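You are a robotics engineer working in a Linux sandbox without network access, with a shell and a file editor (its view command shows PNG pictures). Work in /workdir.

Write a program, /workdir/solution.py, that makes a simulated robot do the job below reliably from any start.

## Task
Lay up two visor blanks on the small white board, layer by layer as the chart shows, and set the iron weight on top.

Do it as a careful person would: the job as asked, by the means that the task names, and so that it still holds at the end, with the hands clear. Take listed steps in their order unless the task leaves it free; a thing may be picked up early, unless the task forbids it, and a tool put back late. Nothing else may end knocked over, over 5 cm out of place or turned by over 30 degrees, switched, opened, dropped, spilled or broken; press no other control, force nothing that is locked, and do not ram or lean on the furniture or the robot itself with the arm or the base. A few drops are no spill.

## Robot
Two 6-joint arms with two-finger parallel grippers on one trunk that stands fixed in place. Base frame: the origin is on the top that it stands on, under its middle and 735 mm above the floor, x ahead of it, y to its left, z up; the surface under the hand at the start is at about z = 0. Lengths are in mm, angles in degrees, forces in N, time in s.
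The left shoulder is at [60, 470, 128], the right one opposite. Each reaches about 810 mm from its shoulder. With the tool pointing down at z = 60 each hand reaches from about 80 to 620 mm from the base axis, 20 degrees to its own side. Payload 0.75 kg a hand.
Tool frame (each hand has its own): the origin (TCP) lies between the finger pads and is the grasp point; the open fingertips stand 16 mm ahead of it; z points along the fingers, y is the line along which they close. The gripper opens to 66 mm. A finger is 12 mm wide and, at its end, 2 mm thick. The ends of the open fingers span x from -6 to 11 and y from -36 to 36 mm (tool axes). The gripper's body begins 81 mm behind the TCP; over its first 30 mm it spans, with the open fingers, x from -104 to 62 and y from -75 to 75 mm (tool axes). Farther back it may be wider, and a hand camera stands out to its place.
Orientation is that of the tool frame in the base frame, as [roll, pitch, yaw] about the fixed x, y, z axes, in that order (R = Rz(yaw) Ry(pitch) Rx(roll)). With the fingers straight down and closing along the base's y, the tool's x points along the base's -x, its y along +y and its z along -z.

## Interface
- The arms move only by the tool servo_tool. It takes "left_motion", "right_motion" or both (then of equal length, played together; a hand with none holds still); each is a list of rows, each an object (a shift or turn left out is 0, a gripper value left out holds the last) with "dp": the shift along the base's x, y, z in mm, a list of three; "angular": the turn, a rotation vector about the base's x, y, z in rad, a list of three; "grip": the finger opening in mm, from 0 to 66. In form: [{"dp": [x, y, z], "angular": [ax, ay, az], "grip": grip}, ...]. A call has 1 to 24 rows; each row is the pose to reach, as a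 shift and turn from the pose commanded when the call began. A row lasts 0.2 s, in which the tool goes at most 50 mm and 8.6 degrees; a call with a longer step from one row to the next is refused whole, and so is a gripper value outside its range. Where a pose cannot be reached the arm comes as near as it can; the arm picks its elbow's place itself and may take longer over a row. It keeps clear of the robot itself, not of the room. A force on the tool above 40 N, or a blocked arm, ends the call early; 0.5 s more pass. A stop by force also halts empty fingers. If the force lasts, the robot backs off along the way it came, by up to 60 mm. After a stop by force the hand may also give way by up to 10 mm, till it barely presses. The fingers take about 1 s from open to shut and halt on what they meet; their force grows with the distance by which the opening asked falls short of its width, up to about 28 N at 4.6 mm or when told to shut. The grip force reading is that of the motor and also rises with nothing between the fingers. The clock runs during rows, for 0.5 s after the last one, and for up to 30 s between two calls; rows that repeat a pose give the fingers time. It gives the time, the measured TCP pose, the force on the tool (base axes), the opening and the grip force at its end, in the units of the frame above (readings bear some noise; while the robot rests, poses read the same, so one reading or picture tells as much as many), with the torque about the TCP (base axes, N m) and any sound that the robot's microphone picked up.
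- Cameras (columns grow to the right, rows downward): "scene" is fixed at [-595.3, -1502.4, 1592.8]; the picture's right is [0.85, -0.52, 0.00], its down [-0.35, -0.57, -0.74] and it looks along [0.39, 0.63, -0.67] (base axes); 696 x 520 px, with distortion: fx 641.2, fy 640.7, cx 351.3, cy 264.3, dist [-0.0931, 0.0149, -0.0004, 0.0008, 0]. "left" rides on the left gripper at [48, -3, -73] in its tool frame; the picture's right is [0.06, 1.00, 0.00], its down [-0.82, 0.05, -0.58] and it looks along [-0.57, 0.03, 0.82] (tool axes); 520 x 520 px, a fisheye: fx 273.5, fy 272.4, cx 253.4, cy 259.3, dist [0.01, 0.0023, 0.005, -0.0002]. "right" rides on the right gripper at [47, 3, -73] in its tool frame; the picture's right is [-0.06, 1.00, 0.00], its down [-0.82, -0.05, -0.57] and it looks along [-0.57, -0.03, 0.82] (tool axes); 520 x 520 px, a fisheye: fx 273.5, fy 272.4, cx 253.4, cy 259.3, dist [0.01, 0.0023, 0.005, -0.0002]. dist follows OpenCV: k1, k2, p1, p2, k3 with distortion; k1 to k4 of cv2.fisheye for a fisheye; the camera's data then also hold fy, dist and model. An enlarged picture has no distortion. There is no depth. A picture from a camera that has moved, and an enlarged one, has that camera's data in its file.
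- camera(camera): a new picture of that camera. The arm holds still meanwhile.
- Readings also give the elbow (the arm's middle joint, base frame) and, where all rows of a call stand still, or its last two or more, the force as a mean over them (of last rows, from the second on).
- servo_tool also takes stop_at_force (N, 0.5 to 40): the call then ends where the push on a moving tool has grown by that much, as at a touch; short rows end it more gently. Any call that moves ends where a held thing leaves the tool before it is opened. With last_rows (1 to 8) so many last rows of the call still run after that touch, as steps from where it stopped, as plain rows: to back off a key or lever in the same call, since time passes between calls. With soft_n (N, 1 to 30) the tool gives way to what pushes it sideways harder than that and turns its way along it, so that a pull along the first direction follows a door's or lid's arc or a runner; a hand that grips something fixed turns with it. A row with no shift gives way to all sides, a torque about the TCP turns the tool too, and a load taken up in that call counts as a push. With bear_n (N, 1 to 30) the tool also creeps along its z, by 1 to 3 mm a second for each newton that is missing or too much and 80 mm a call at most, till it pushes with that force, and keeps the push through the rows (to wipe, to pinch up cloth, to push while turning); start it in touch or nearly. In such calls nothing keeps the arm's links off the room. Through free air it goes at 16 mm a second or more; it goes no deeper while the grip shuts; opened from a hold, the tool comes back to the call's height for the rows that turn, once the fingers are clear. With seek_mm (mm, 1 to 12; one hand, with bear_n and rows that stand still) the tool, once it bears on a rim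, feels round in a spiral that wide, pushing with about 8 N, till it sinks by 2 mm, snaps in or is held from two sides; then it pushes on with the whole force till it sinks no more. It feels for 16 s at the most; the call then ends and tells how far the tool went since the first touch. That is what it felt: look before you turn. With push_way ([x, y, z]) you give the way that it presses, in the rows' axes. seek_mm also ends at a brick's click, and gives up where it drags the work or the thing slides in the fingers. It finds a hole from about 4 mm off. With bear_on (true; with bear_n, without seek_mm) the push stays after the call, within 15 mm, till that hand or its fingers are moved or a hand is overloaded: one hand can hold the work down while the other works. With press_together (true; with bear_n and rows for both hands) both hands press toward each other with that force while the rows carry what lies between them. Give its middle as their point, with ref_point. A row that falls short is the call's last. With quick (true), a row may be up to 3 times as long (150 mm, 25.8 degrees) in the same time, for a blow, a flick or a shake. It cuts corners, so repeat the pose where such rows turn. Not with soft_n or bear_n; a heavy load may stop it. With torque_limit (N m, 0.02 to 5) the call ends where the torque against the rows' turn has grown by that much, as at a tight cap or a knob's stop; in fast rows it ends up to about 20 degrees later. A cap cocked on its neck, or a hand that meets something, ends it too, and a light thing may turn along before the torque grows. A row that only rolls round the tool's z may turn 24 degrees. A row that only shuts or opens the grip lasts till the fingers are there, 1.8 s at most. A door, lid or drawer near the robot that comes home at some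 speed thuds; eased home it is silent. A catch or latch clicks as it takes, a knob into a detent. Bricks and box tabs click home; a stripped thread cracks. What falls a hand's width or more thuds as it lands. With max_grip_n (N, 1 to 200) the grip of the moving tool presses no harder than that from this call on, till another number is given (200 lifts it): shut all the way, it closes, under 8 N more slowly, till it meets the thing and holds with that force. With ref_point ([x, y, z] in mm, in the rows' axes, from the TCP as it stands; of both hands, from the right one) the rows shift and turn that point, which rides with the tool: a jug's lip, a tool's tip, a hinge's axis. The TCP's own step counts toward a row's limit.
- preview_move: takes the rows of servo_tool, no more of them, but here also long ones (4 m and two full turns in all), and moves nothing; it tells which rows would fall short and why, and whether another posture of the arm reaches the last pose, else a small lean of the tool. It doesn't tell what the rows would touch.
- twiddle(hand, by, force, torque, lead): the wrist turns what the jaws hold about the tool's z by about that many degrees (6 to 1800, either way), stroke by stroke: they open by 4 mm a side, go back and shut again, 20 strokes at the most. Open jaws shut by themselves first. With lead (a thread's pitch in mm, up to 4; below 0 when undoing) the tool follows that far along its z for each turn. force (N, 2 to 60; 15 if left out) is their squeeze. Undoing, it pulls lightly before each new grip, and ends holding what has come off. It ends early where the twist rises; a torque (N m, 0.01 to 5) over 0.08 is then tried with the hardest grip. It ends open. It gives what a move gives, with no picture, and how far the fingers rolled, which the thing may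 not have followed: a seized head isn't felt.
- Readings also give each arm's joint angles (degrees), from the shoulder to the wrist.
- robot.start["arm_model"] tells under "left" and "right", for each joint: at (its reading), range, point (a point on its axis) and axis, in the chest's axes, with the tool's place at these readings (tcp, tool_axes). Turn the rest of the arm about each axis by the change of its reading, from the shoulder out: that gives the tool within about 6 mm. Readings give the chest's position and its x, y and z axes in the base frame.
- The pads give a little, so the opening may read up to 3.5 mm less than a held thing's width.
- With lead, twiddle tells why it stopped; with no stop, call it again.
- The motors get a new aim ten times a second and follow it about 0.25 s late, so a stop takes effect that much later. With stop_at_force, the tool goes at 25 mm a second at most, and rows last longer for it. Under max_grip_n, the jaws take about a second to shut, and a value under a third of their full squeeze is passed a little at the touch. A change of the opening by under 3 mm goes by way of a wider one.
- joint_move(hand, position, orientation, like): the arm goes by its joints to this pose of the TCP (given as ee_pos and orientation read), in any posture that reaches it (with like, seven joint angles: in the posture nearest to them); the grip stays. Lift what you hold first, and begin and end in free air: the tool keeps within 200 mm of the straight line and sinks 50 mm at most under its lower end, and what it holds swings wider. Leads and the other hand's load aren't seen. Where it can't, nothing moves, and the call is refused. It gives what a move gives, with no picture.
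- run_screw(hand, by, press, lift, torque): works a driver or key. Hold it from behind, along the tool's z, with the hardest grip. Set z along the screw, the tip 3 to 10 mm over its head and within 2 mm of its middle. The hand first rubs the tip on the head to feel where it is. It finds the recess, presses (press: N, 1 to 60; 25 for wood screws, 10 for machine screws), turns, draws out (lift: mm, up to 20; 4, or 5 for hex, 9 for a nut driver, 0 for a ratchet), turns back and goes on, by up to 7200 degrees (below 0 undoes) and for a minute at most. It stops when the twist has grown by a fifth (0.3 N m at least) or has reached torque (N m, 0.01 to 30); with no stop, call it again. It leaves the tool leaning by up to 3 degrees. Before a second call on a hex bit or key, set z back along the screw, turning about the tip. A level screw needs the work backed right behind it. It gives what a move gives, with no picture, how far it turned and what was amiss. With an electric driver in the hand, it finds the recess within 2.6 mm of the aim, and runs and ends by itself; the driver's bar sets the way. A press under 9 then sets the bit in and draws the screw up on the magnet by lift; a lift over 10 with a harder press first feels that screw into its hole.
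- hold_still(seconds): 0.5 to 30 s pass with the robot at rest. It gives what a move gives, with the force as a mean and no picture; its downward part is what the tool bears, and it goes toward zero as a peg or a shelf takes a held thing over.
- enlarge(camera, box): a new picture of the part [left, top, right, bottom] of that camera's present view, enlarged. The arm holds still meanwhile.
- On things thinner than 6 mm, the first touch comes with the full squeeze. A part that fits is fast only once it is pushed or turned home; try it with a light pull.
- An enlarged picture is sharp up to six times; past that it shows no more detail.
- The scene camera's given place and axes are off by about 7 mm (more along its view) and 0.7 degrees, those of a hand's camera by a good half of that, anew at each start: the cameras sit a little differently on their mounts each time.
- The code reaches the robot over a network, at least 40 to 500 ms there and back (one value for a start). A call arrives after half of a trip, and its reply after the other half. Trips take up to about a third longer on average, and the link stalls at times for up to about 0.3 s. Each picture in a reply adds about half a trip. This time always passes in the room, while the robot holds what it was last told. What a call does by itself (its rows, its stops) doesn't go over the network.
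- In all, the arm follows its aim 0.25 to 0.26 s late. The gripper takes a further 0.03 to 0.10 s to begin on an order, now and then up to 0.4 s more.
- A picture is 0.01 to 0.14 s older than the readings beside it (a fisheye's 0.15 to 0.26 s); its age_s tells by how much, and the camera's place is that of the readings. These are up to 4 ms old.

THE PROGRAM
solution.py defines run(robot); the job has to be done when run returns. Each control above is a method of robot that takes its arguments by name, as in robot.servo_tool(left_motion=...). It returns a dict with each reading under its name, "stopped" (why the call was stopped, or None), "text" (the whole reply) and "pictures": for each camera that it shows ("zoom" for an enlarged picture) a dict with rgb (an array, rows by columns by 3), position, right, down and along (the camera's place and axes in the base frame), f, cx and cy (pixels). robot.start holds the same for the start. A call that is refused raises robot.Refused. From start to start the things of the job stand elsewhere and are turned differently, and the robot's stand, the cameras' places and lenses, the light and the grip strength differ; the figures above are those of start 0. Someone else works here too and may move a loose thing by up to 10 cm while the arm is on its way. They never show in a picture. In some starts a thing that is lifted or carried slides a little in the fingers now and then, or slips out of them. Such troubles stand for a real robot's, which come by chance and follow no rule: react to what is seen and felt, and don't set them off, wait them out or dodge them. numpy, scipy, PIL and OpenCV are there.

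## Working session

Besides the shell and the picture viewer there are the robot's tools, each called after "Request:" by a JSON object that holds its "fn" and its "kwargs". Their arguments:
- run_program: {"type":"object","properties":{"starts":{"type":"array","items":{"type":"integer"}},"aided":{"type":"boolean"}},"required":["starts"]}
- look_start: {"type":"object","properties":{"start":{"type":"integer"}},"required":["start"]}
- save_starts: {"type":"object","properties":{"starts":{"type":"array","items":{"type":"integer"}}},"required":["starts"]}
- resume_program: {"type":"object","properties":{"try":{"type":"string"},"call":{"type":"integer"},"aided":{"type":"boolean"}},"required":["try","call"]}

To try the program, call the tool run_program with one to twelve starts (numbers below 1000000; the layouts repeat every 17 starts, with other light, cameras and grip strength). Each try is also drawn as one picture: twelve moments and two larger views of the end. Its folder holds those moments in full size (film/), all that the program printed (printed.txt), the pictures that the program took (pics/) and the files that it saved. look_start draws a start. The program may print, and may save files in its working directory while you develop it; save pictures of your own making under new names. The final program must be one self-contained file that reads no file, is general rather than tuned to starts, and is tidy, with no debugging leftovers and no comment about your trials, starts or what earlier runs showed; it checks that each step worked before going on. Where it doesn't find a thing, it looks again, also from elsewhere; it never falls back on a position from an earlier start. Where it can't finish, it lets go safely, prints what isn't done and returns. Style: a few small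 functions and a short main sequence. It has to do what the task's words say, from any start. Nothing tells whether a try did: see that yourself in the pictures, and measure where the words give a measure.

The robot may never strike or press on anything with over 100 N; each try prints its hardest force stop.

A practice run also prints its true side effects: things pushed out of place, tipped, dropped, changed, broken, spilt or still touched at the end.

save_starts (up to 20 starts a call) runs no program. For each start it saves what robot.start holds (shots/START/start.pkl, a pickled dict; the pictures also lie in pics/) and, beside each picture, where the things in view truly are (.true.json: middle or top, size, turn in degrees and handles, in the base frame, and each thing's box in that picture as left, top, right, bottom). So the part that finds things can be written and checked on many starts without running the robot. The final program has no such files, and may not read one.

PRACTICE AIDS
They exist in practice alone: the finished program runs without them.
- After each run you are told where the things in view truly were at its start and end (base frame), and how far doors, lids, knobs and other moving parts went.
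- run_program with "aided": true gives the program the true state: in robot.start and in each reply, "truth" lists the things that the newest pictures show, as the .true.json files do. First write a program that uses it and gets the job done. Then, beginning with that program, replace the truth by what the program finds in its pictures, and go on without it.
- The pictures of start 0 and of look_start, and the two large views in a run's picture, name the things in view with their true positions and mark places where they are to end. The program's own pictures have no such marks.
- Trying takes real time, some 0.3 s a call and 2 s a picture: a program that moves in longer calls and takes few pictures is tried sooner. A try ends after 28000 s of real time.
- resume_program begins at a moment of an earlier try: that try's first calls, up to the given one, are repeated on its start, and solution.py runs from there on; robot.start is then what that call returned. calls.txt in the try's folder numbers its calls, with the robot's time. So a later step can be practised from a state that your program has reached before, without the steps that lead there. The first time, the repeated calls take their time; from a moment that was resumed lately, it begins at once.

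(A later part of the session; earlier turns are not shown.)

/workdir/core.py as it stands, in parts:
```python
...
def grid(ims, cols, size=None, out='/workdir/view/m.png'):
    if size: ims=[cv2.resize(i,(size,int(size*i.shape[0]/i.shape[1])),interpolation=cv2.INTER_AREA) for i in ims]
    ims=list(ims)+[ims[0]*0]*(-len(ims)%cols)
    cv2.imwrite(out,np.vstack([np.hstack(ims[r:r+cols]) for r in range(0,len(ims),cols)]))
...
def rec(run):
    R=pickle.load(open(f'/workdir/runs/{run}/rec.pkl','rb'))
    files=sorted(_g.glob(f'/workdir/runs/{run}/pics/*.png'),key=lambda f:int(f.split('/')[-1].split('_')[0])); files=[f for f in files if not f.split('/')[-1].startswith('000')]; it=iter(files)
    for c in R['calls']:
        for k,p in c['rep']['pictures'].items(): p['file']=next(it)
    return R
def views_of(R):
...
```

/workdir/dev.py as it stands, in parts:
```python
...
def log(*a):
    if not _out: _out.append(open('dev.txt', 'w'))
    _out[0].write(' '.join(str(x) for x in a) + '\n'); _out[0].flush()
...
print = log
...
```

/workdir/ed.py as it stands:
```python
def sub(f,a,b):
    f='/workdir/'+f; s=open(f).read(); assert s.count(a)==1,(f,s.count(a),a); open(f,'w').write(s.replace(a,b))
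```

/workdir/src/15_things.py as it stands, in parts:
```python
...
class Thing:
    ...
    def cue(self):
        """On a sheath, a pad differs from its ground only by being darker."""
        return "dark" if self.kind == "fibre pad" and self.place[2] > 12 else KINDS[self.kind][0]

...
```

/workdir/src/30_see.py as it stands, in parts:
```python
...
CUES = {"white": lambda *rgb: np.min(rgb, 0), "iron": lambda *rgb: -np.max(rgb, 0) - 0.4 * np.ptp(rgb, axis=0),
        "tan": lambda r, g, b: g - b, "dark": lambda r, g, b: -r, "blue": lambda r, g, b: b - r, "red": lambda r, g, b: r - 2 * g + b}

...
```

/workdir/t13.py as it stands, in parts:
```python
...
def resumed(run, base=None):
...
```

```bash
cd /workdir && cat dev.py exp.py build.py ed.py core.py t13.py
```

```text
# ======== development harness ========
import pickle, time, traceback
np.set_printoptions(precision=1, suppress=True, linewidth=200)
_out = []
def log(*a):
    if not _out: _out.append(open('dev.txt', 'w'))
    _out[0].write(' '.join(str(x) for x in a) + '\n'); _out[0].flush()
class Recorder:
    def __init__(s, robot):
        s.robot, s.start, s.Refused, s.calls, s.truth = robot, robot.start, robot.Refused, [], robot.start.get('truth')
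    def __getattr__(s, name):
        def call(**kw):
            rep = getattr(s.robot, name)(**kw)
            small = dict(rep, pictures={k: {a: b for a, b in p.items() if a != 'rgb'} for k, p in (rep.get('pictures') or {}).items()})
            s.calls.append(dict(name=name, kw=kw, rep=small, aims=[a.aim.copy() for a in s.__dict__.get('arms', [])]))
            if rep.get('truth'): s.truth = rep['truth']
            if rep.get('stopped') or 'out of reach' in rep['text'] or 'leant' in rep['text']: log('   !! call', len(s.calls), rep.get('stopped'), rep['text'][:130].split(chr(10))[0])
            return rep
        return call
    def save(s, **more):
        pickle.dump(dict(start=s.start, calls=s.calls, **more), open('rec.pkl', 'wb'))
NAMES={'white board':'small white board','sheath':'sheath piece','fibre pad':'fibre pad','blue plate':'blue parting plate','red plate':'red press plate','iron weight':'iron weight','chart':'layer chart'}
def true_things(truth):
    out=[]
    for t in truth:
        k={v:k for k,v in NAMES.items()}.get(t['name'])
        if k is None: continue
        if k in('sheath','fibre pad'):
            C=np.array(t.get('own_corners',t['corners'])); c=C.mean(0)
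            a=(C[1]-C[0]+C[2]-C[3])/2; b=(C[2]-C[1]+C[3]-C[0])/2
            if norm(a)<norm(b): a,b=b,a
            a/=norm(a); n=np.cross(a,b); n*=np.sign(n[2])/norm(n)
            P=shift(*(c-n*(1 if k=='sheath' else 3))); P[:3,:3]=np.c_[a,np.cross(n,a),n]
        elif k=='chart': P=shift(*t['centre'][:2])@turn('z',t['yaw'])@shift(0,-96)@turn('x',63.2)
        else: P=shift(*t['centre'][:2],t['foot_top_z'][0])@turn('z',t['yaw'])
        out.append(Thing(k,P))
    return out
def compare(things, truth):
    T = true_things(truth); out = []
    for t in things:
        c = [u for u in T if u.kind == t.kind]
        if c:
            u = min(c, key=lambda u: norm(u.place - t.place))
            out.append('%s %s %.1f' % (t.kind[:6], t.place - u.place, wrap(t.yaw - u.yaw, 180)))
    return ' | '.join(out)
def setup(robot):
    arms, room = set_up(robot); robot.arms = arms
    return arms, room
def freeze(arms, room, **more):
    return dict(arms=[{k: v for k, v in a.__dict__.items() if k not in ('robot', 'room', 'other')} for a in arms], room=[(t.kind, t.pose) for t in room], laid=[t.laid for t in room], **more)
def thaw(robot, state):
    room = [Thing(k, p) for k, p in state['room']]; arms = [Arm.__new__(Arm) for _ in range(2)]
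    for a, d, o in zip(arms, state['arms'], arms[::-1]): a.__dict__.update(d, robot=robot, room=room, other=o)
    for t, l in zip(room, state.get('laid', [])): t.laid = l
    if not any(t.kind == 'batten' for t in room): room += [Thing('batten', pick_frames(t)[0]) for t in room if t.kind == 'sheath']
    robot.arms = arms
    return arms, room
def zoom(robot, view, P, half=50):
    u, v = np.clip(view.project(np.array([P], float))[0], half, 520 - half)
    return robot.enlarge(camera=view.arm.side, box=[int(u - half), int(v - half), int(u + half), int(v + half)])
def show(robot, name='sheath', near=None):
    for t in robot.truth:
        if name in t['name'] and (near is None or norm(np.subtract(t['centre'][:2], near[:2])) < 110):
            log('   TRUTH', t['name'], t['centre'], t.get('own_corners', t.get('corners', t.get('yaw'))), t.get('top_z'), t.get('lies_open', t.get('tilt')))
print = log
def note(tag, arm):
    robot = arm.robot; rep = [c for c in robot.calls if c['name'] == 'servo_tool'][-1]['rep']
    log('  ', tag, len(robot.calls), 'tip', apply(arm.pose, [3, 0, 16]), 'w', arm.width, rep.get(arm.side + '_wrist_force'), rep.get(arm.side + '_grip_force'), bite(arm) if tag == 'up' and 1 < arm.width < 3 and robot.truth else '')
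def note_fit(view, thing, fitted, share):
    robot = view.arm.robot; d = inverse(thing.pose) @ fitted.pose
    log('   fit', len(robot.calls), thing.kind, '%.2f' % share, 'moved', d[:2, 3], '%.1f' % heading(d[:, 0]), 'err', compare([fitted], robot.truth or []))
def note_plan(index, thing, arm, grip, frame, lean):
    log(index, thing.kind, arm.side, thing.place, grip.tip, grip.way, grip.spin, lean)
def note_goal(arm, thing, goal):
    d = inverse(goal) @ thing.pose
    log('   SEEN', d[:3, 3], '%.1f' % wrap(heading(d[:, 0]), 180), 'TRUE', off_goal(arm.robot, thing.kind, goal) if arm.robot.truth else '')
def off_goal(robot, kind, goal):
    c = [u for u in true_things(robot.truth) if u.kind == kind]
    if not c: return 'unseen'
    u = min(c, key=lambda u: norm(u.place - goal[:3, 3])); d = inverse(goal) @ u.pose
    return 'off goal %s yaw %.1f tilt %.1f' % (d[:3, 3], wrap(heading(d[:, 0]), 180), np.degrees(np.arccos(d[2, 2])))
def in_hand(arm, kind='sheath'):
    u = min((t for t in arm.robot.truth if t['name'] == NAMES[kind]), key=lambda t: norm(t['centre'] - arm.pose[:3, 3]))
    return str(apply(inverse(arm.pose), u['own_corners'] if 'own_corners' in u else [u['centre']]).round().tolist())
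def bite(arm):
    arm.look()
    u = min((t for t in arm.robot.truth if t['name'] == NAMES['sheath']), key=lambda t: norm(t['centre'] - apply(arm.pose, [0, 0, 60])))
    C = apply(inverse(arm.pose), u['own_corners']); out = []
    for x in (-2, 3, 8):
        P = [a + (b - a) * (x - a[0]) / (b[0] - a[0]) for a, b in zip(C, np.roll(C, 1, 0)) if (a[0] - x) * (b[0] - x) < 0]
        out.append(16 - min(p[2] for p in P) if P else np.nan)
    return '%s c%s' % (np.round(out), u['centre'])
def run(robot):
    robot = Recorder(robot); states = []; base = STATE['call'] if STATE else 0
    try:
        if STATE: arms, room = thaw(robot, STATE)
        else:
            arms, room = setup(robot)
            for arm in arms: arm.wake()
            survey(arms, room); log(len(robot.calls), compare(room, robot.start.get('truth') or []))
        board = [t for t in room if t.kind == 'white board'][0]
        for index in range((STATE or {}).get('index', 0), len(LAYERS)):
            states.append(freeze(arms, room, call=base + len(robot.calls), index=index))
            lay(arms, board, index)
        for arm in arms: arm.park()
        log('DONE')
    except Exception:
        log(traceback.format_exc())
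    robot.save(states=states)
import sys, glob, pickle, base64
src=''.join(open(f).read() for f in sorted(glob.glob('/workdir/src/*.py')))
if len(sys.argv)>1 and sys.argv[1]=='final':
    open('/workdir/solution.py','w').write(src); sys.exit()
src+=open('/workdir/dev.py').read()
if len(sys.argv)>1:
    R=pickle.load(open(f'/workdir/runs/{sys.argv[1]}/rec.pkl','rb'))
    st=R['states'][int(sys.argv[2])] if len(sys.argv)>2 else R['state']; print('resume at call',st['call'])
    src+='import base64\nSTATE = pickle.loads(base64.b64decode(%r))\n'%base64.b64encode(pickle.dumps(st))
else: src+='STATE = None\n'
open('/workdir/solution.py','w').write(src+open('/workdir/exp.py').read())
compile(open('/workdir/solution.py').read(),'s','exec')
def sub(f,a,b):
    f='/workdir/'+f; s=open(f).read(); assert s.count(a)==1,(f,s.count(a),a); open(f,'w').write(s.replace(a,b))
import glob as _g
for _f in sorted(_g.glob('/workdir/src/*.py')): exec(compile(open(_f).read(), _f, 'exec'))
import pickle, json
np.set_printoptions(precision=2, suppress=True, linewidth=200)
class Fake:
    def __init__(s, st): s.start = st
def start(s):
    st=pickle.load(open(f'/workdir/shots/{s}/start.pkl','rb'))
    st['truth']=json.load(open(f'/workdir/shots/{s}/pics/000_scene.true.json'))['things']
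    return st
def overlay(view, things, sc=1, im=None, col=(0,255,0)):
    if im is None: im=cv2.resize(view.lens['rgb'][:,:,::-1],None,fx=sc,fy=sc,interpolation=cv2.INTER_CUBIC)
    for t in things:
        for p in view.project(apply(t.pose,t.outline(12)[0])): cv2.circle(im,tuple(np.round(((p+.5)*sc-.5)*16).astype(int)),14,col,-1,cv2.LINE_AA,4)
    return im
def grid(ims, cols, size=None, out='/workdir/view/m.png'):
    if size: ims=[cv2.resize(i,(size,int(size*i.shape[0]/i.shape[1])),interpolation=cv2.INTER_AREA) for i in ims]
    ims=list(ims)+[ims[0]*0]*(-len(ims)%cols)
    cv2.imwrite(out,np.vstack([np.hstack(ims[r:r+cols]) for r in range(0,len(ims),cols)]))
NAMES={'white board':'small white board','sheath':'sheath piece','fibre pad':'fibre pad','blue plate':'blue parting plate','red plate':'red press plate','iron weight':'iron weight','chart':'layer chart'}
def overlay(view, things, sc=1, im=None, col=(0,255,0)):
    if im is None: im=cv2.resize(view.lens['rgb'][:,:,::-1],None,fx=sc,fy=sc,interpolation=cv2.INTER_CUBIC)
    for t in things:
        for p in view.project(apply(t.pose,t.outline(view.pose[:3,3])[0])): cv2.circle(im,tuple(np.round(((p+.5)*sc-.5)*16).astype(int)),14,col,-1,cv2.LINE_AA,4)
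    return im
def true_things(truth):
    out=[]
    for t in truth:
        k={v:k for k,v in NAMES.items()}.get(t['name'])
        if k is None: continue
        if k in('sheath','fibre pad'):
            C=np.array(t.get('own_corners',t['corners'])); c=C.mean(0)
            a=(C[1]-C[0]+C[2]-C[3])/2; b=(C[2]-C[1]+C[3]-C[0])/2
            if norm(a)<norm(b): a,b=b,a
            a/=norm(a); n=np.cross(a,b); n*=np.sign(n[2])/norm(n)
            P=shift(*(c-n*(1 if k=='sheath' else 3))); P[:3,:3]=np.c_[a,np.cross(n,a),n]
        elif k=='chart': P=shift(*t['centre'][:2])@turn('z',t['yaw'])@shift(0,-96)@turn('x',63.2)
        else: P=shift(*t['centre'][:2],t['foot_top_z'][0])@turn('z',t['yaw'])
        out.append(Thing(k,P))
    return out
def load(run):
    log=pickle.load(open(f'/workdir/runs/{run}/log.pkl','rb')); st=log[-1]['rep']
    arms={s:Arm(Fake(st),s,[]) for s in ('left','right')}; V=[]
    for e in log[:-1]:
        a=arms[e['side']]; a.note(e['last']); v=View(a,e['rep']['pictures'][e['side']]); v.truth=e['rep']['truth']; V.append(v)
    return st,arms,V
exec(open('/workdir/dev.py').read().replace('np.set_printoptions','#'))
import builtins; log=print=builtins.print
def rec(run):
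    R=pickle.load(open(f'/workdir/runs/{run}/rec.pkl','rb'))
    files=sorted(_g.glob(f'/workdir/runs/{run}/pics/*.png'),key=lambda f:int(f.split('/')[-1].split('_')[0])); files=[f for f in files if not f.split('/')[-1].startswith('000')]; it=iter(files)
    for c in R['calls']:
        for k,p in c['rep']['pictures'].items(): p['file']=next(it)
    return R
def views_of(R):
    arms,room=setup(Fake(R['start'])); V=[]
    for i,c in enumerate(R['calls']):
        if c['name']=='camera' and c['kw']['camera']!='scene':
            a=arms[c['kw']['camera']=='right']; p=c['rep']['pictures'][a.side]; p['rgb']=cv2.imread(p['file'])[:,:,::-1]
            v=View(a,p); v.call=i+1; v.truth=c['rep'].get('truth'); V.append(v)
        elif 'left_joint angles' in c['rep']:
            for a in arms: a.note(c['rep'])
    return arms,room,V
exec(open('/workdir/core.py').read())
import sys
def resumed(run, base=None):
    R=rec(run); st=(R.get('states') or [pickle.load(open(f'/workdir/runs/{base}/rec.pkl','rb'))['state']])[0]; arms,room=thaw(Fake(R['start']),st); V={}
    for i,c in enumerate(R['calls']):
        if c['name']=='camera':
            a=arms[c['kw']['camera']=='right']; p=c['rep']['pictures'][a.side]; p['rgb']=cv2.imread(p['file'])[:,:,::-1]
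            v=View(a,p); v.truth=c['rep'].get('truth'); V[i+1]=v
        elif 'left_joint angles' in c['rep']:
            for a in arms: a.note(c['rep'])
    return arms,room,V
if __name__=='__main__':   # run, then call:kind[:cue]
    arms,room,V=resumed(sys.argv[1]); ims=[]
    for a in sys.argv[2:]:
        n,k,*cue=a.split(':'); v=V[int(n)]; im=v.lens['rgb'][:,:,::-1].copy()
        if cue: im=cv2.cvtColor(np.nan_to_num(128+100*v.cue(cue[0])).clip(0,255).astype(np.uint8),cv2.COLOR_GRAY2BGR)
        if k:
            T=[t for t in true_things(v.truth) if t.kind.startswith(k)]
            t=min(T,key=lambda t:norm(t.place-v.tool[:3,3])-3*t.place[2]); f,sh,seen=trace([v],t); print(n,t.kind,t.place,f.place-t.place,f.yaw-t.yaw,sh)
            im=overlay(v,[t],im=im)
            for p in seen[0][1][1]: cv2.circle(im,tuple(p.round().astype(int)),1,(0,0,255),-1)
        cv2.putText(im,n,(5,510),0,.7,(0,255,255),2); ims.append(im)
    grid(ims,min(4,len(ims)),480)
```

```bash
cd /workdir && ls runs runs/019_start3 runs/019_start3/pics && cat runs/019_start3/dev.txt && cat runs/019_start3/printed.txt | head -30
```

```text
runs:
002_start4
003_start2
004_start2
005_start8
006_start11
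006_start5
006_start8
007_start4
008_start0
008_start2
009_start0
009_start2
010_start2
011_start3
011_start6
012_start3
013_start3
014_start3
015_start3
016_start3
017_start3
018_start3
019_start3

runs/019_start3:
calls.txt
dev.txt
film
film.png
pics
printed.txt
rec.pkl
solution.py

runs/019_start3/pics:
137_left.json
137_left.png
143_right.json
143_right.png
160_right.json
160_right.png
166_right.json
166_right.png
171_right.json
171_right.png
185_right.json
185_right.png
190_right.json
190_right.png
195_right.json
195_right.png
208_right.json
208_right.png
214_right.json
214_right.png
216_right.json
216_right.png
218_right.json
218_right.png
222_right.json
222_right.png
232_right.json
232_right.png
237_right.json
237_right.png
244_right.json
244_right.png
249_right.json
249_right.png
256_right.json
256_right.png
259_right.json
259_right.png
261_right.json
261_right.png
1 fibre pad right [430. -36.   0.] (0, 0, 4.0) 0 180 -20
   fit 5 fibre pad 0.94 moved [-0.2 -0.7] -4.9 err fibre  [-0.4 -1.8 -0. ] 0.1
   down 10 tip [428.2 -36.8   1.9] w 66.0 [8.9, 14.8, -0.6] 0.1 
   shut 11 tip [427.1 -37.8   2.6] w 14.3 [7.7, 8.9, 0.5] 1.5 
   up 12 tip [431.7 -37.3  79.8] w 14.3 [0.0, -0.3, -6.4] 2.1 
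   low 21 tip [158.1 -25.8  38. ] w 14.3 [0.3, 1.8, 0.7] 1.7 
   fit 21 white board 1.00 moved [ 0.1 10.6] -0.0 err white  [-4.7  9.2  0. ] 0.1
   set 22 tip [161.9 -27.6  23.8] w 14.3 [0.7, 2.6, 4.1] 1.7 
   fit 26 fibre pad 0.83 moved [10.   8.4] -0.8 err fibre  [4.8 0.9 0. ] -0.6
   SEEN [-10.   -8.4  -0. ] -0.8 TRUE off goal [-9.2 -3.5 -0. ] yaw -0.2 tilt 0.0
1 fibre pad right [167.3 -24.6  18. ] (0, 0, 4.0) 0 180 -20
   fit 30 fibre pad 0.89 moved [-4.2 -3.3] 2.7 err fibre  [ 0.4  3.9 -0. ] 2.1
   down 33 tip [162.7 -21.2  21.5] w 63.5 [-3.5, -8.9, -0.2] 0.1 
   shut 34 tip [162.6 -20.1  21.2] w 14.9 [-2.7, -8.6, -0.5] 2.0 
   up 35 tip [164.3 -22.9 100.4] w 14.9 [-0.5, 0.2, -5.5] 1.7 
   low 43 tip [155.  -18.5  35.7] w 14.9 [-0.8, -2.4, -2.1] 1.3 
   fit 43 white board 1.00 moved [ 0.4 -8.1] 0.2 err white  [-1.7  1.7  0. ] 0.3
   set 44 tip [157.7 -16.3  23.7] w 14.9 [0.8, 2.2, 4.3] 1.6 
   fit 48 fibre pad 0.83 moved [-4.5  8.2] -0.2 err fibre  [5.5 1.9 0. ] 1.2
   SEEN [ 4.5 -8.2  0. ] -0.2 TRUE off goal [ 4.5 -2.4 -0. ] yaw -1.3 tilt 0.0
2 fibre pad right [ 406. -224.    0.] (0, 0, 4.0) 0 180 -20
   fit 52 fibre pad 0.86 moved [0.2 2.5] 2.3 err fibre  [ 0.1 -1.5 -0. ] -2.7
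   down 56 tip [ 405.1 -225.6    4.3] w 63.9 [-0.3, 0.6, -5.3] 0.0 
   shut 57 tip [ 407.7 -224.     7.1] w 14.9 [1.7, 2.5, -5.0] 1.4 
   up 58 tip [ 403.2 -228.    81.1] w 14.9 [0.5, -0.9, -6.3] 2.0 
   low 64 tip [224.6  -2.9  37. ] w 14.9 [-0.5, -1.8, 2.0] 1.3 
   fit 64 white board 0.84 moved [ 0.8 -2.7] -0.3 err white  [-0.  -0.6  0. ] 0.0
   set 65 tip [223.   -4.1  21.6] w 14.9 [0.6, 0.6, 4.3] 1.3 
   fit 69 fibre pad 0.53 moved [ 4.  -4.9] 5.7 err fibre  [-2.  -8.4  0. ] 5.4
   SEEN [-2.  61.  12.4] 0.3 TRUE off goal [ 3.3  0.3 -0. ] yaw 0.2 tilt 0.0
2 fibre pad right [168.1 -27.4  30.4] (0, 0, 2.0) 0 0 0
   fit 77 fibre pad 0.92 moved [-1.1  0.7] -2.2 err fibre  [ 8.  -8.1 12.6] 0.3
   down 81 tip [168.5 -28.2  32.9] w 63.9 [-0.9, -6.3, -4.7] 0.0 
   shut 82 tip [168.2 -26.2  35. ] w 0.0 [0.3, 1.8, -0.8] 20.7 
Trying again: the fibre pad was missed
   fit 86 fibre pad 0.78 moved [-0.9  2.4] 4.0 err fibre  [ 8.7 -8.9 12.9] 3.8
   SEEN [-3.9 64.2 12.9] 2.1 TRUE off goal [ 3.3  0.3 -0. ] yaw 1.9 tilt 0.0
2 fibre pad right [165.7 -30.1  30.9] (0, 0, 2.0) 0 0 0
   fit 90 fibre pad 0.61 moved [-2.8  2.2] -5.9 err fibre  [  7.6 -12.3  13.4] -2.1
   down 91 tip [164.3 -32.4  33.9] w 65.7 [0.5, 1.3, 3.4] 0.0 
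   shut 92 tip [163.2 -33.9  30. ] w 0.0 [0.2, 1.8, 2.0] 24.0 
Trying again: the fibre pad was missed
   fit 97 fibre pad 0.72 moved [7.  7.9] -1.1 err fibre  [ 7.9 -4.8 13.6] -0.4
   SEEN [ 0.8 73.7 13.6] -4.9 TRUE off goal [ 3.3  0.3 -0. ] yaw 1.9 tilt 0.0
2 fibre pad right [155.2 -28.8  31.6] (0, 0, 2.0) 0 0 0
   fit 101 fibre pad 0.69 moved [3.  0.2] -0.6 err fibre  [ 7.  -1.9 13.3] -1.0
   down 102 tip [153.9 -25.5  32.9] w 66.0 [1.1, 2.5, 3.9] 0.0 
   shut 103 tip [153.1 -27.5  28.2] w 7.8 [1.0, 1.1, 1.7] 3.0 
   !! call 104 stopped in row 8 (right hand): the held thing left the tool; the commanded pose is now the measured one t: 524.1
Trying again: stopped in row 8 (right hand): the held thing left the tool; the commanded pose is now the measured one
   fit 108 fibre pad 0.50 moved [4.6 5.8] -11.9 err fibre  [ 18.4 -15.2 -18. ] -35.1
   SEEN [  0.1 -12.1  -2.1] -2.3 TRUE off goal [ 3.3  0.3 -0. ] yaw 1.9 tilt 0.0
Traceback (most recent call last):
  File "solution.py", line 1031, in run
    lay(arms, board, index)
    ~~~^^^^^^^^^^^^^^^^^^^^
  File "solution.py", line 907, in lay
    raise Trouble("no %s can be brought to the board" % kind)
<run_path>.Trouble: no fibre pad can be brought to the board
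```

View /workdir/start0/pics/000_scene.png

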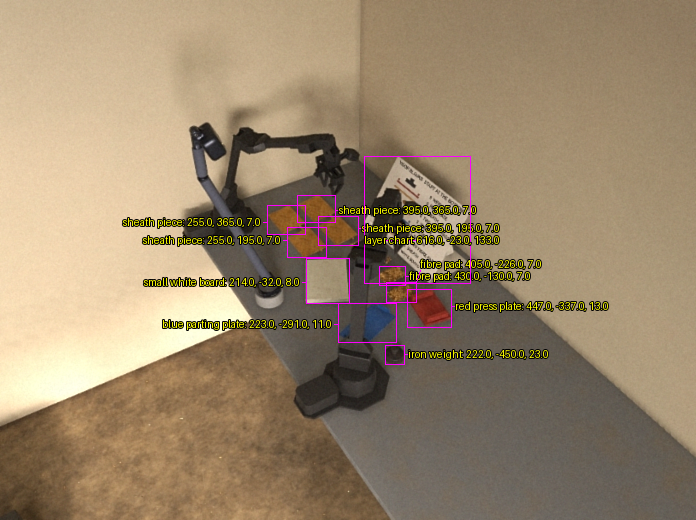

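```bash
cd /workdir && python3 t13.py 019_start3 21:white 26:fibre 43:white 48:fibre 64:white 69:fibre 5:fibre 52:fibre 2>&1 | tail -12
```

```text
21 white board [193. -16.   0.] [-6.3  32.08 -0.  ] 334.33437995596404 0.5
26 fibre pad [162.5 -25.5  18. ] [-7.29 14.62 -0.  ] 11.657528997831484 0.5833333333333334
43 white board [193. -16.   0.] [ 4.8  -7.74 -0.  ] 1.0738836803982963 0.75
48 fibre pad [160.  -20.5  18. ] [-2.03  5.15  0.  ] 6.44394049811477 0.6666666666666666
64 white board [193. -16.   0.] [ 15.27 -45.97  -0.  ] 12.431655529506969 0.2916666666666667
69 fibre pad [223.75  -2.5   18.  ] [-0.87  7.62  0.  ] -12.34022686530355 0.7222222222222222
5 fibre pad [430.25 -35.     0.  ] [ 1.37 -4.54  0.  ] 1.874579899224077 0.5277777777777778
52 fibre pad [ 405.5 -225.     0. ] [ 7.41 -4.85  0.  ] 16.939844975674426 0.3611111111111111
```

View /workdir/view/m.png

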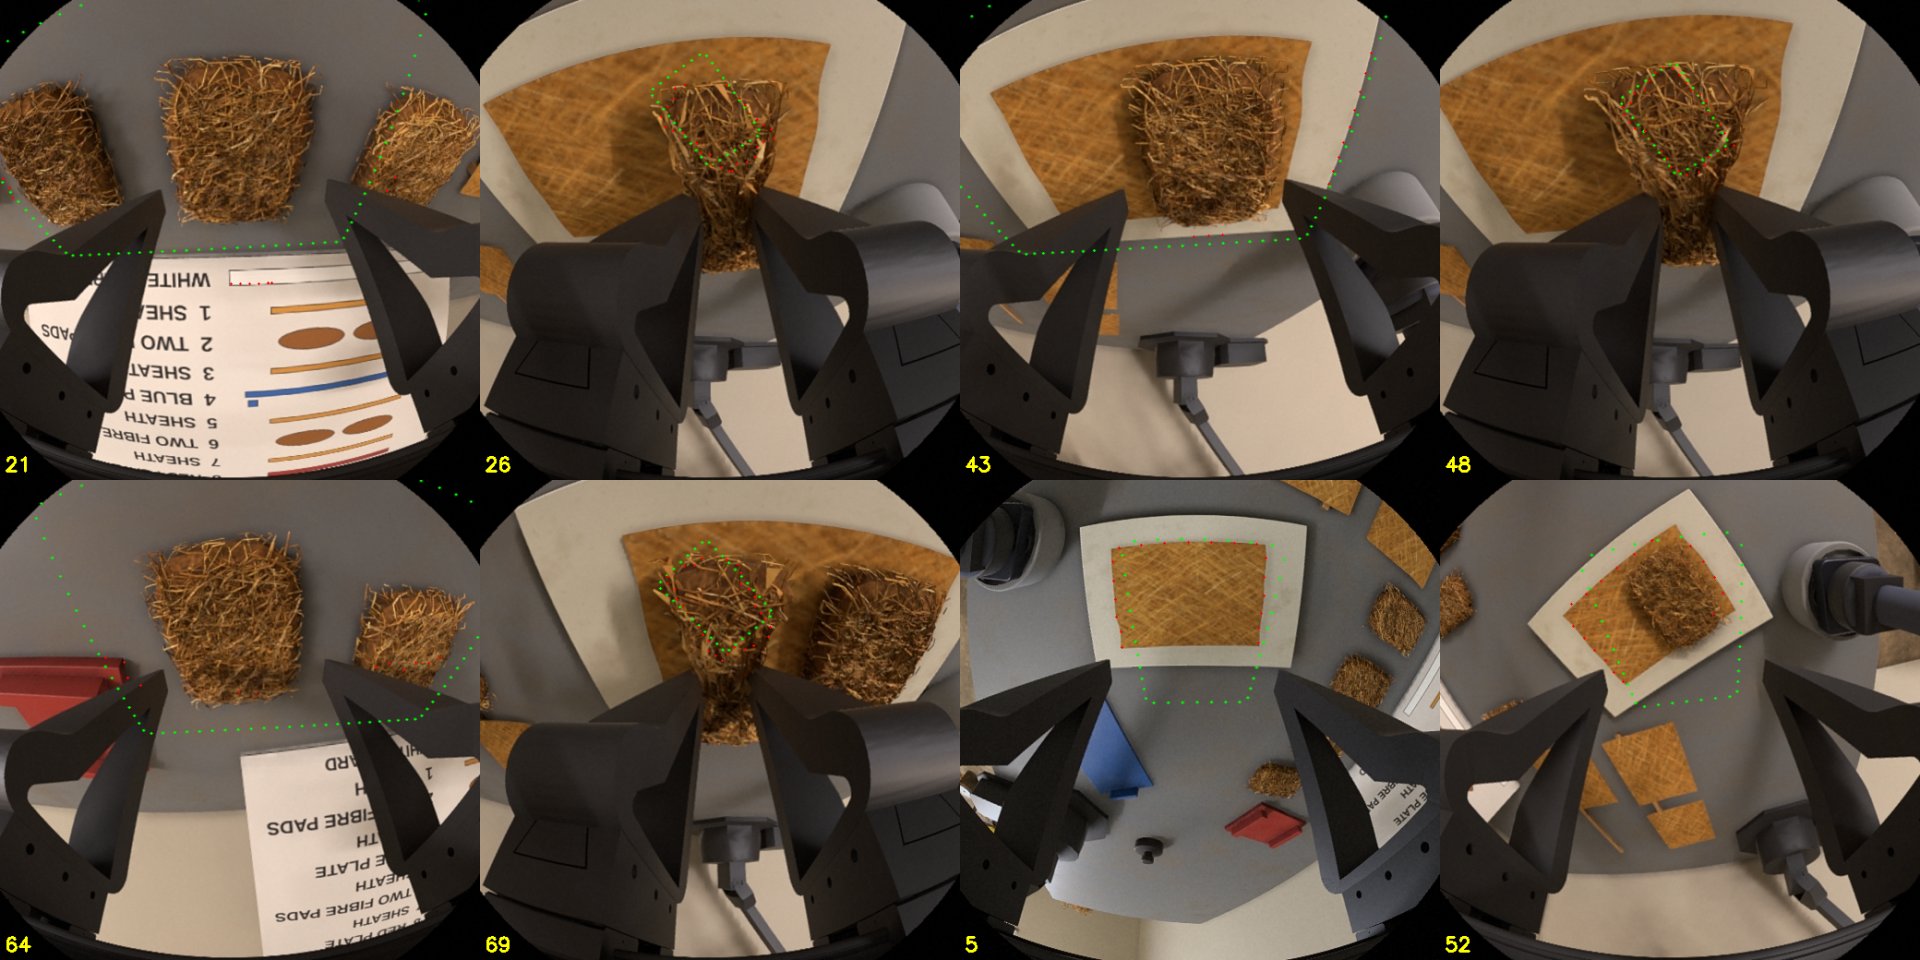

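```bash
cd /workdir && python3 - <<'E'
from ed import sub
sub('core.py',"files=[f for f in files if not f.split('/')[-1].startswith('000')]; it=iter(files)","n=sum(len(c['rep']['pictures']) for c in R['calls']); it=iter(files[len(files)-n:])")
E
python3 t13.py 019_start3 21:white 26:fibre 43:white 48:fibre 64:white 69:fibre 69:fibre:dark 69:white 2>&1 | tail -12
```

```text
21 white board [193. -16.   0.] [-6.49 14.25  0.  ] 0.05912353694125727 0.9411764705882353
26 fibre pad [162.5 -25.5  18. ] [ 8.12 -3.15 -0.  ] 11.465128889907717 0.5833333333333334
43 white board [193. -16.   0.] [ 1.37 -7.01 -0.  ] 0.006635743710006636 1.0
48 fibre pad [160.  -20.5  18. ] [ 4.39  1.37 -0.  ] 2.604011623075408 0.7777777777777778
64 white board [193. -16.   0.] [ 0.13 -1.    0.  ] 0.035448923091564666 0.8421052631578947
69 fibre pad [223.75  -2.5   18.  ] [-2.84 -7.81  0.  ] 6.811525694366388 0.5833333333333334
69 fibre pad [223.75  -2.5   18.  ] [-2.84 -7.81  0.  ] 6.811525694366388 0.5833333333333334
69 white board [193. -16.   0.] [-0.63 -0.89  0.  ] -0.024348073787081148 1.0
```

View /workdir/view/m.png

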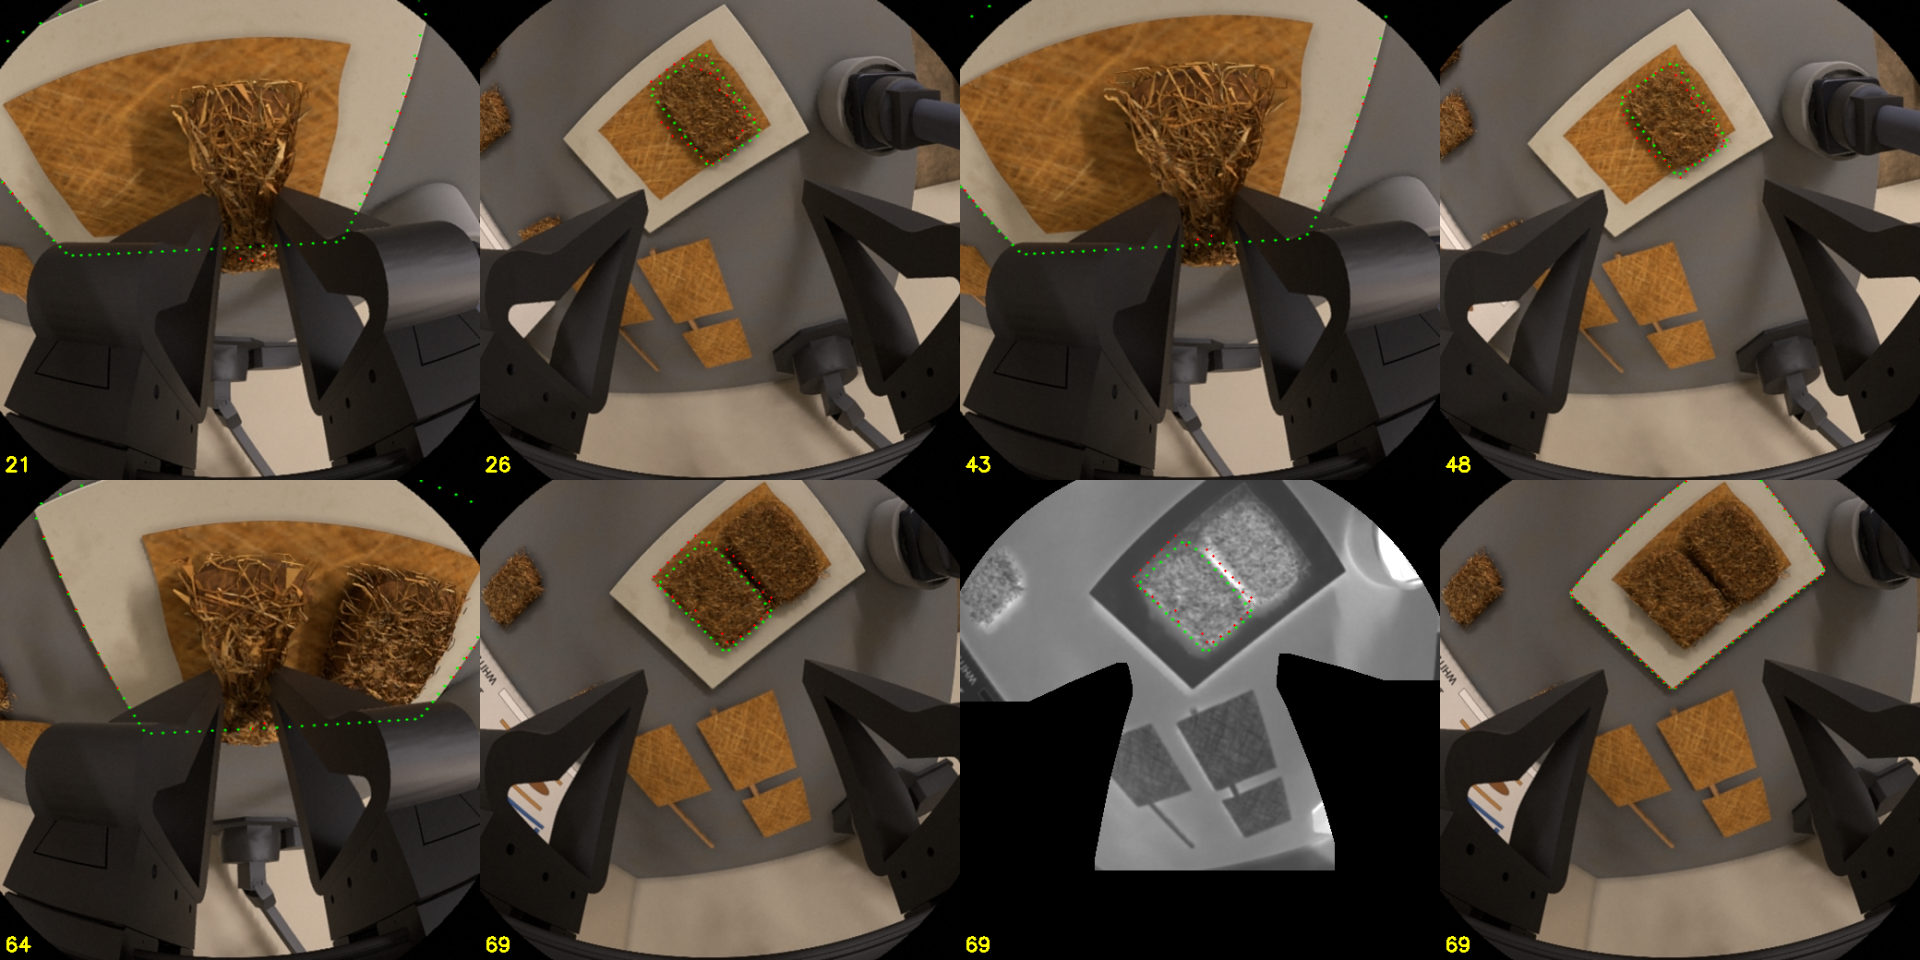

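```bash
cd /workdir && cat > t14.py <<'E'
exec(open('/workdir/t13.py').read().split("if __name__")[0])
arms,room,V=resumed('019_start3')
def rough(v):
    L=v.colours[...,:2].mean(2)
    hp=np.abs(L-cv2.GaussianBlur(L,(0,0),2.0))
    return np.log(cv2.GaussianBlur(cv2.medianBlur(hp,5),(0,0),1.5)+0.005)
ims=[]
vs=[V[26],V[69]]
for run,idx in (('011_start6',(3,12)),('009_start2',(3,12))):
    a,r,W=views_of(rec(run)); print(len(W)); vs+=[W[i] for i in idx][:1]
def g(x,a,b): return cv2.cvtColor(np.nan_to_num((x-a)/(b-a)*255).clip(0,255).astype(np.uint8),cv2.COLOR_GRAY2BGR)
for v in vs:
    c=v.colours
    ims+=[v.lens['rgb'][:,:,::-1].copy(),g(rough(v),-5.3,-2),g(v.cue('tan'),-.3,1.3),g(c[...,0]-c[...,1],0,.8)]
grid(ims,4,420)
E
python3 t14.py
```

```text
26
28
```

View /workdir/view/m.png

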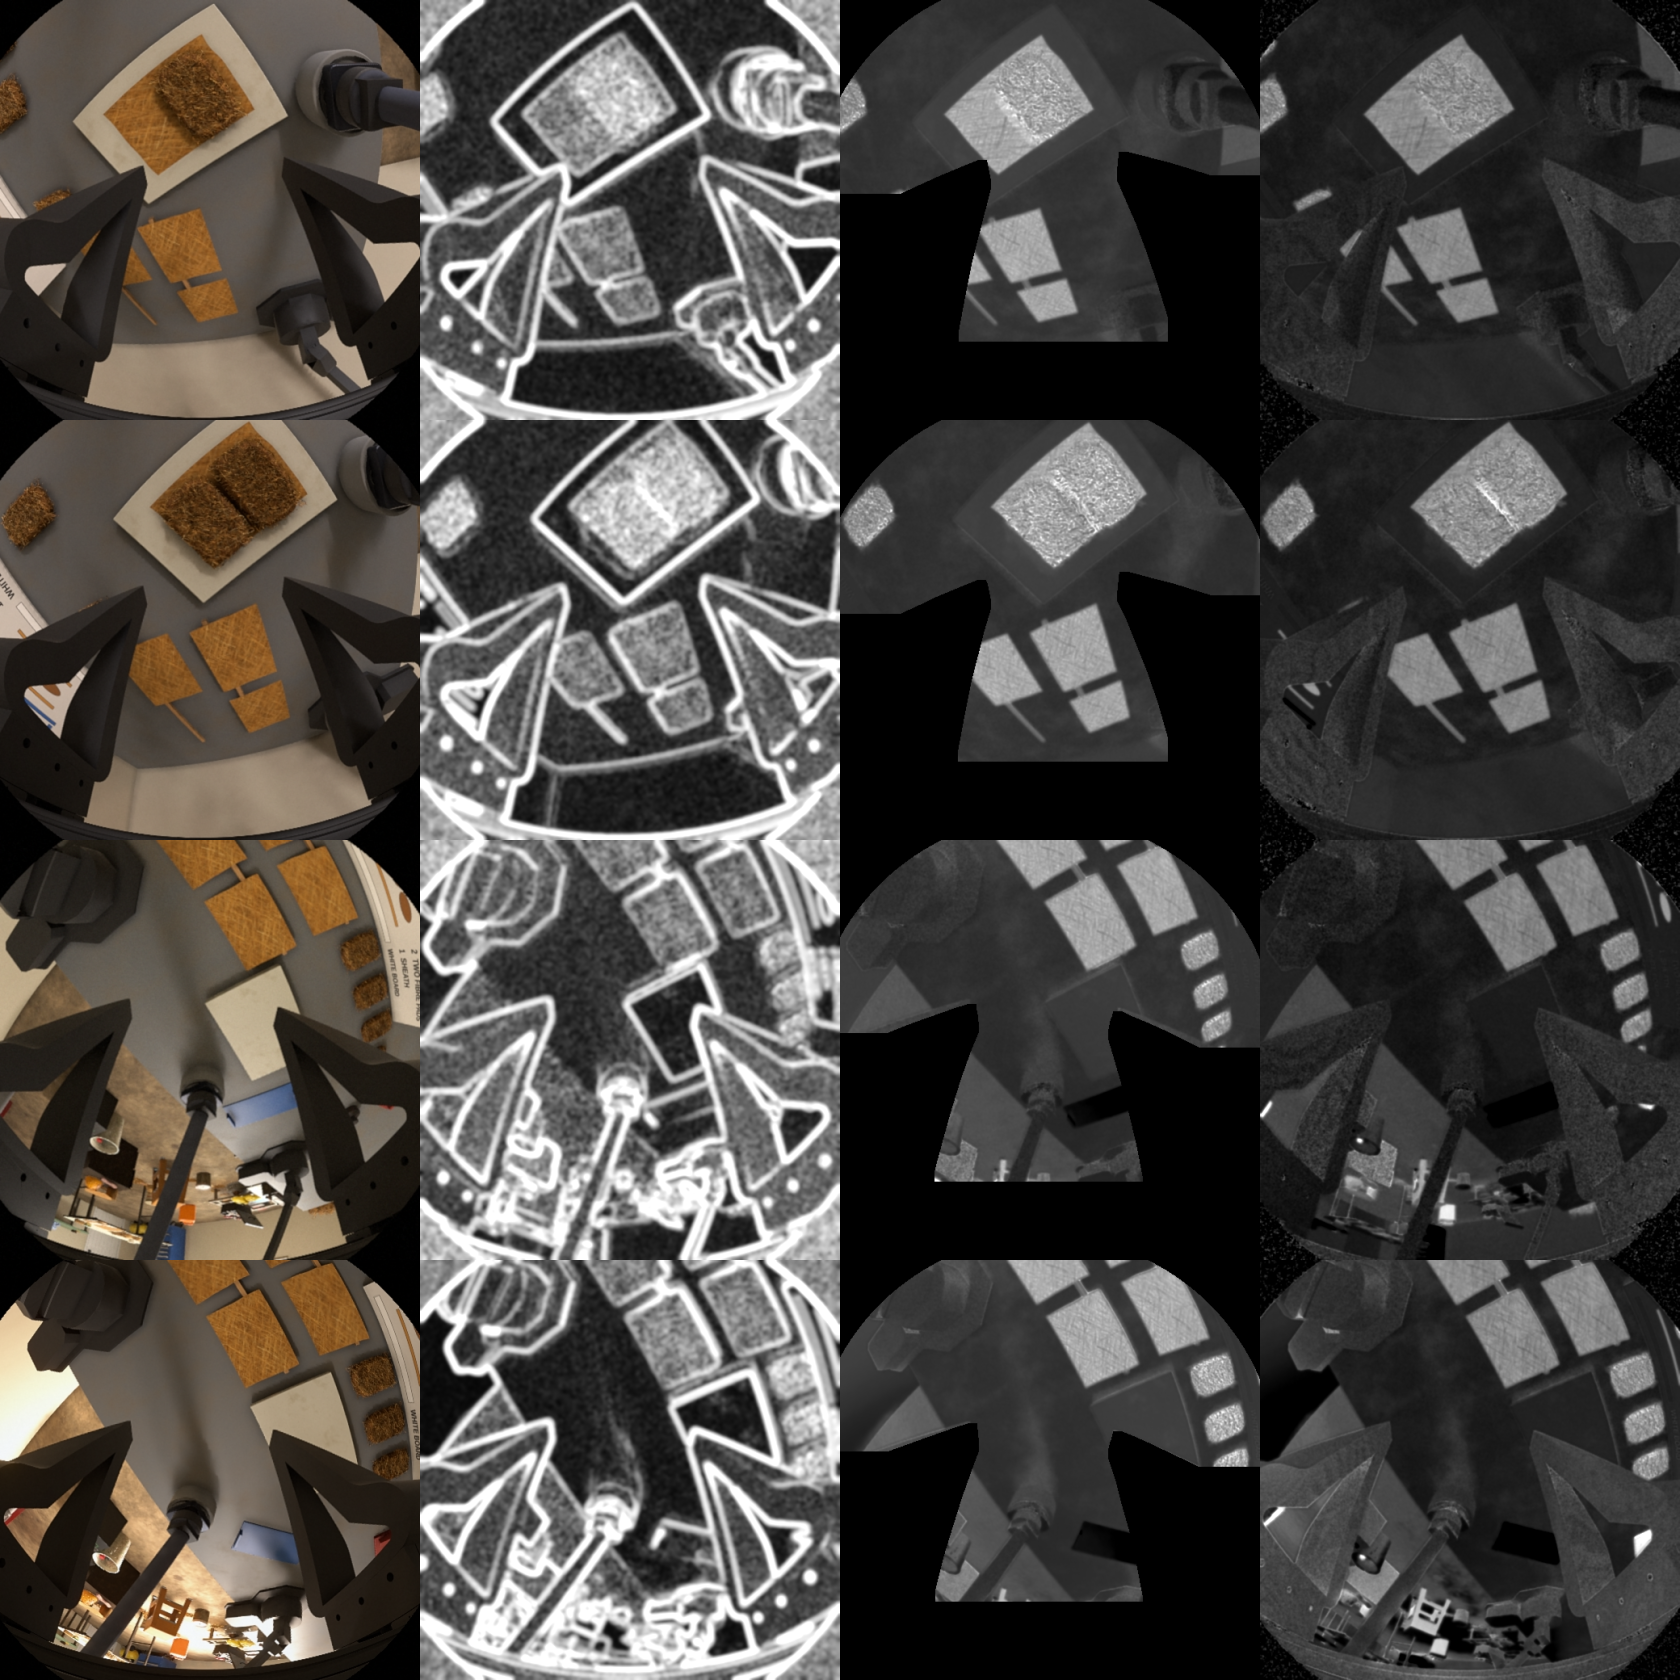

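```bash
cd /workdir && python3 - <<'E'
from ed import sub
sub('src/30_see.py','''        "tan": lambda r, g, b: g - b, "dark": lambda r, g, b: -r, "blue": lambda r, g, b: b - r, "red": lambda r, g, b: r - 2 * g + b}''',
'''        "tan": lambda r, g, b: g - b, "brown": lambda r, g, b: np.minimum(g - b, 0.4 - r).clip(0, 0.45),
        "blue": lambda r, g, b: b - r, "red": lambda r, g, b: r - 2 * g + b}''')
sub('src/15_things.py','return "dark" if','return "brown" if')
E
python3 t13.py 019_start3 26:fibre:brown 48:fibre:brown 69:fibre:brown 30:fibre:brown 2>&1 | tail -12
```

```text
26 fibre pad [162.5 -25.5  18. ] [5.7  1.18 0.  ] -0.9194877893747986 0.8611111111111112
48 fibre pad [160.  -20.5  18. ] [ 7.17 -0.59  0.  ] -5.167201565566913 0.6388888888888888
69 fibre pad [223.75  -2.5   18.  ] [ 1.22 -1.42 -0.  ] -0.07518339883152692 0.7222222222222222
30 fibre pad [162.5 -25.5  18. ] [3.92 4.93 0.  ] -0.47039655817918913 0.8333333333333334
```

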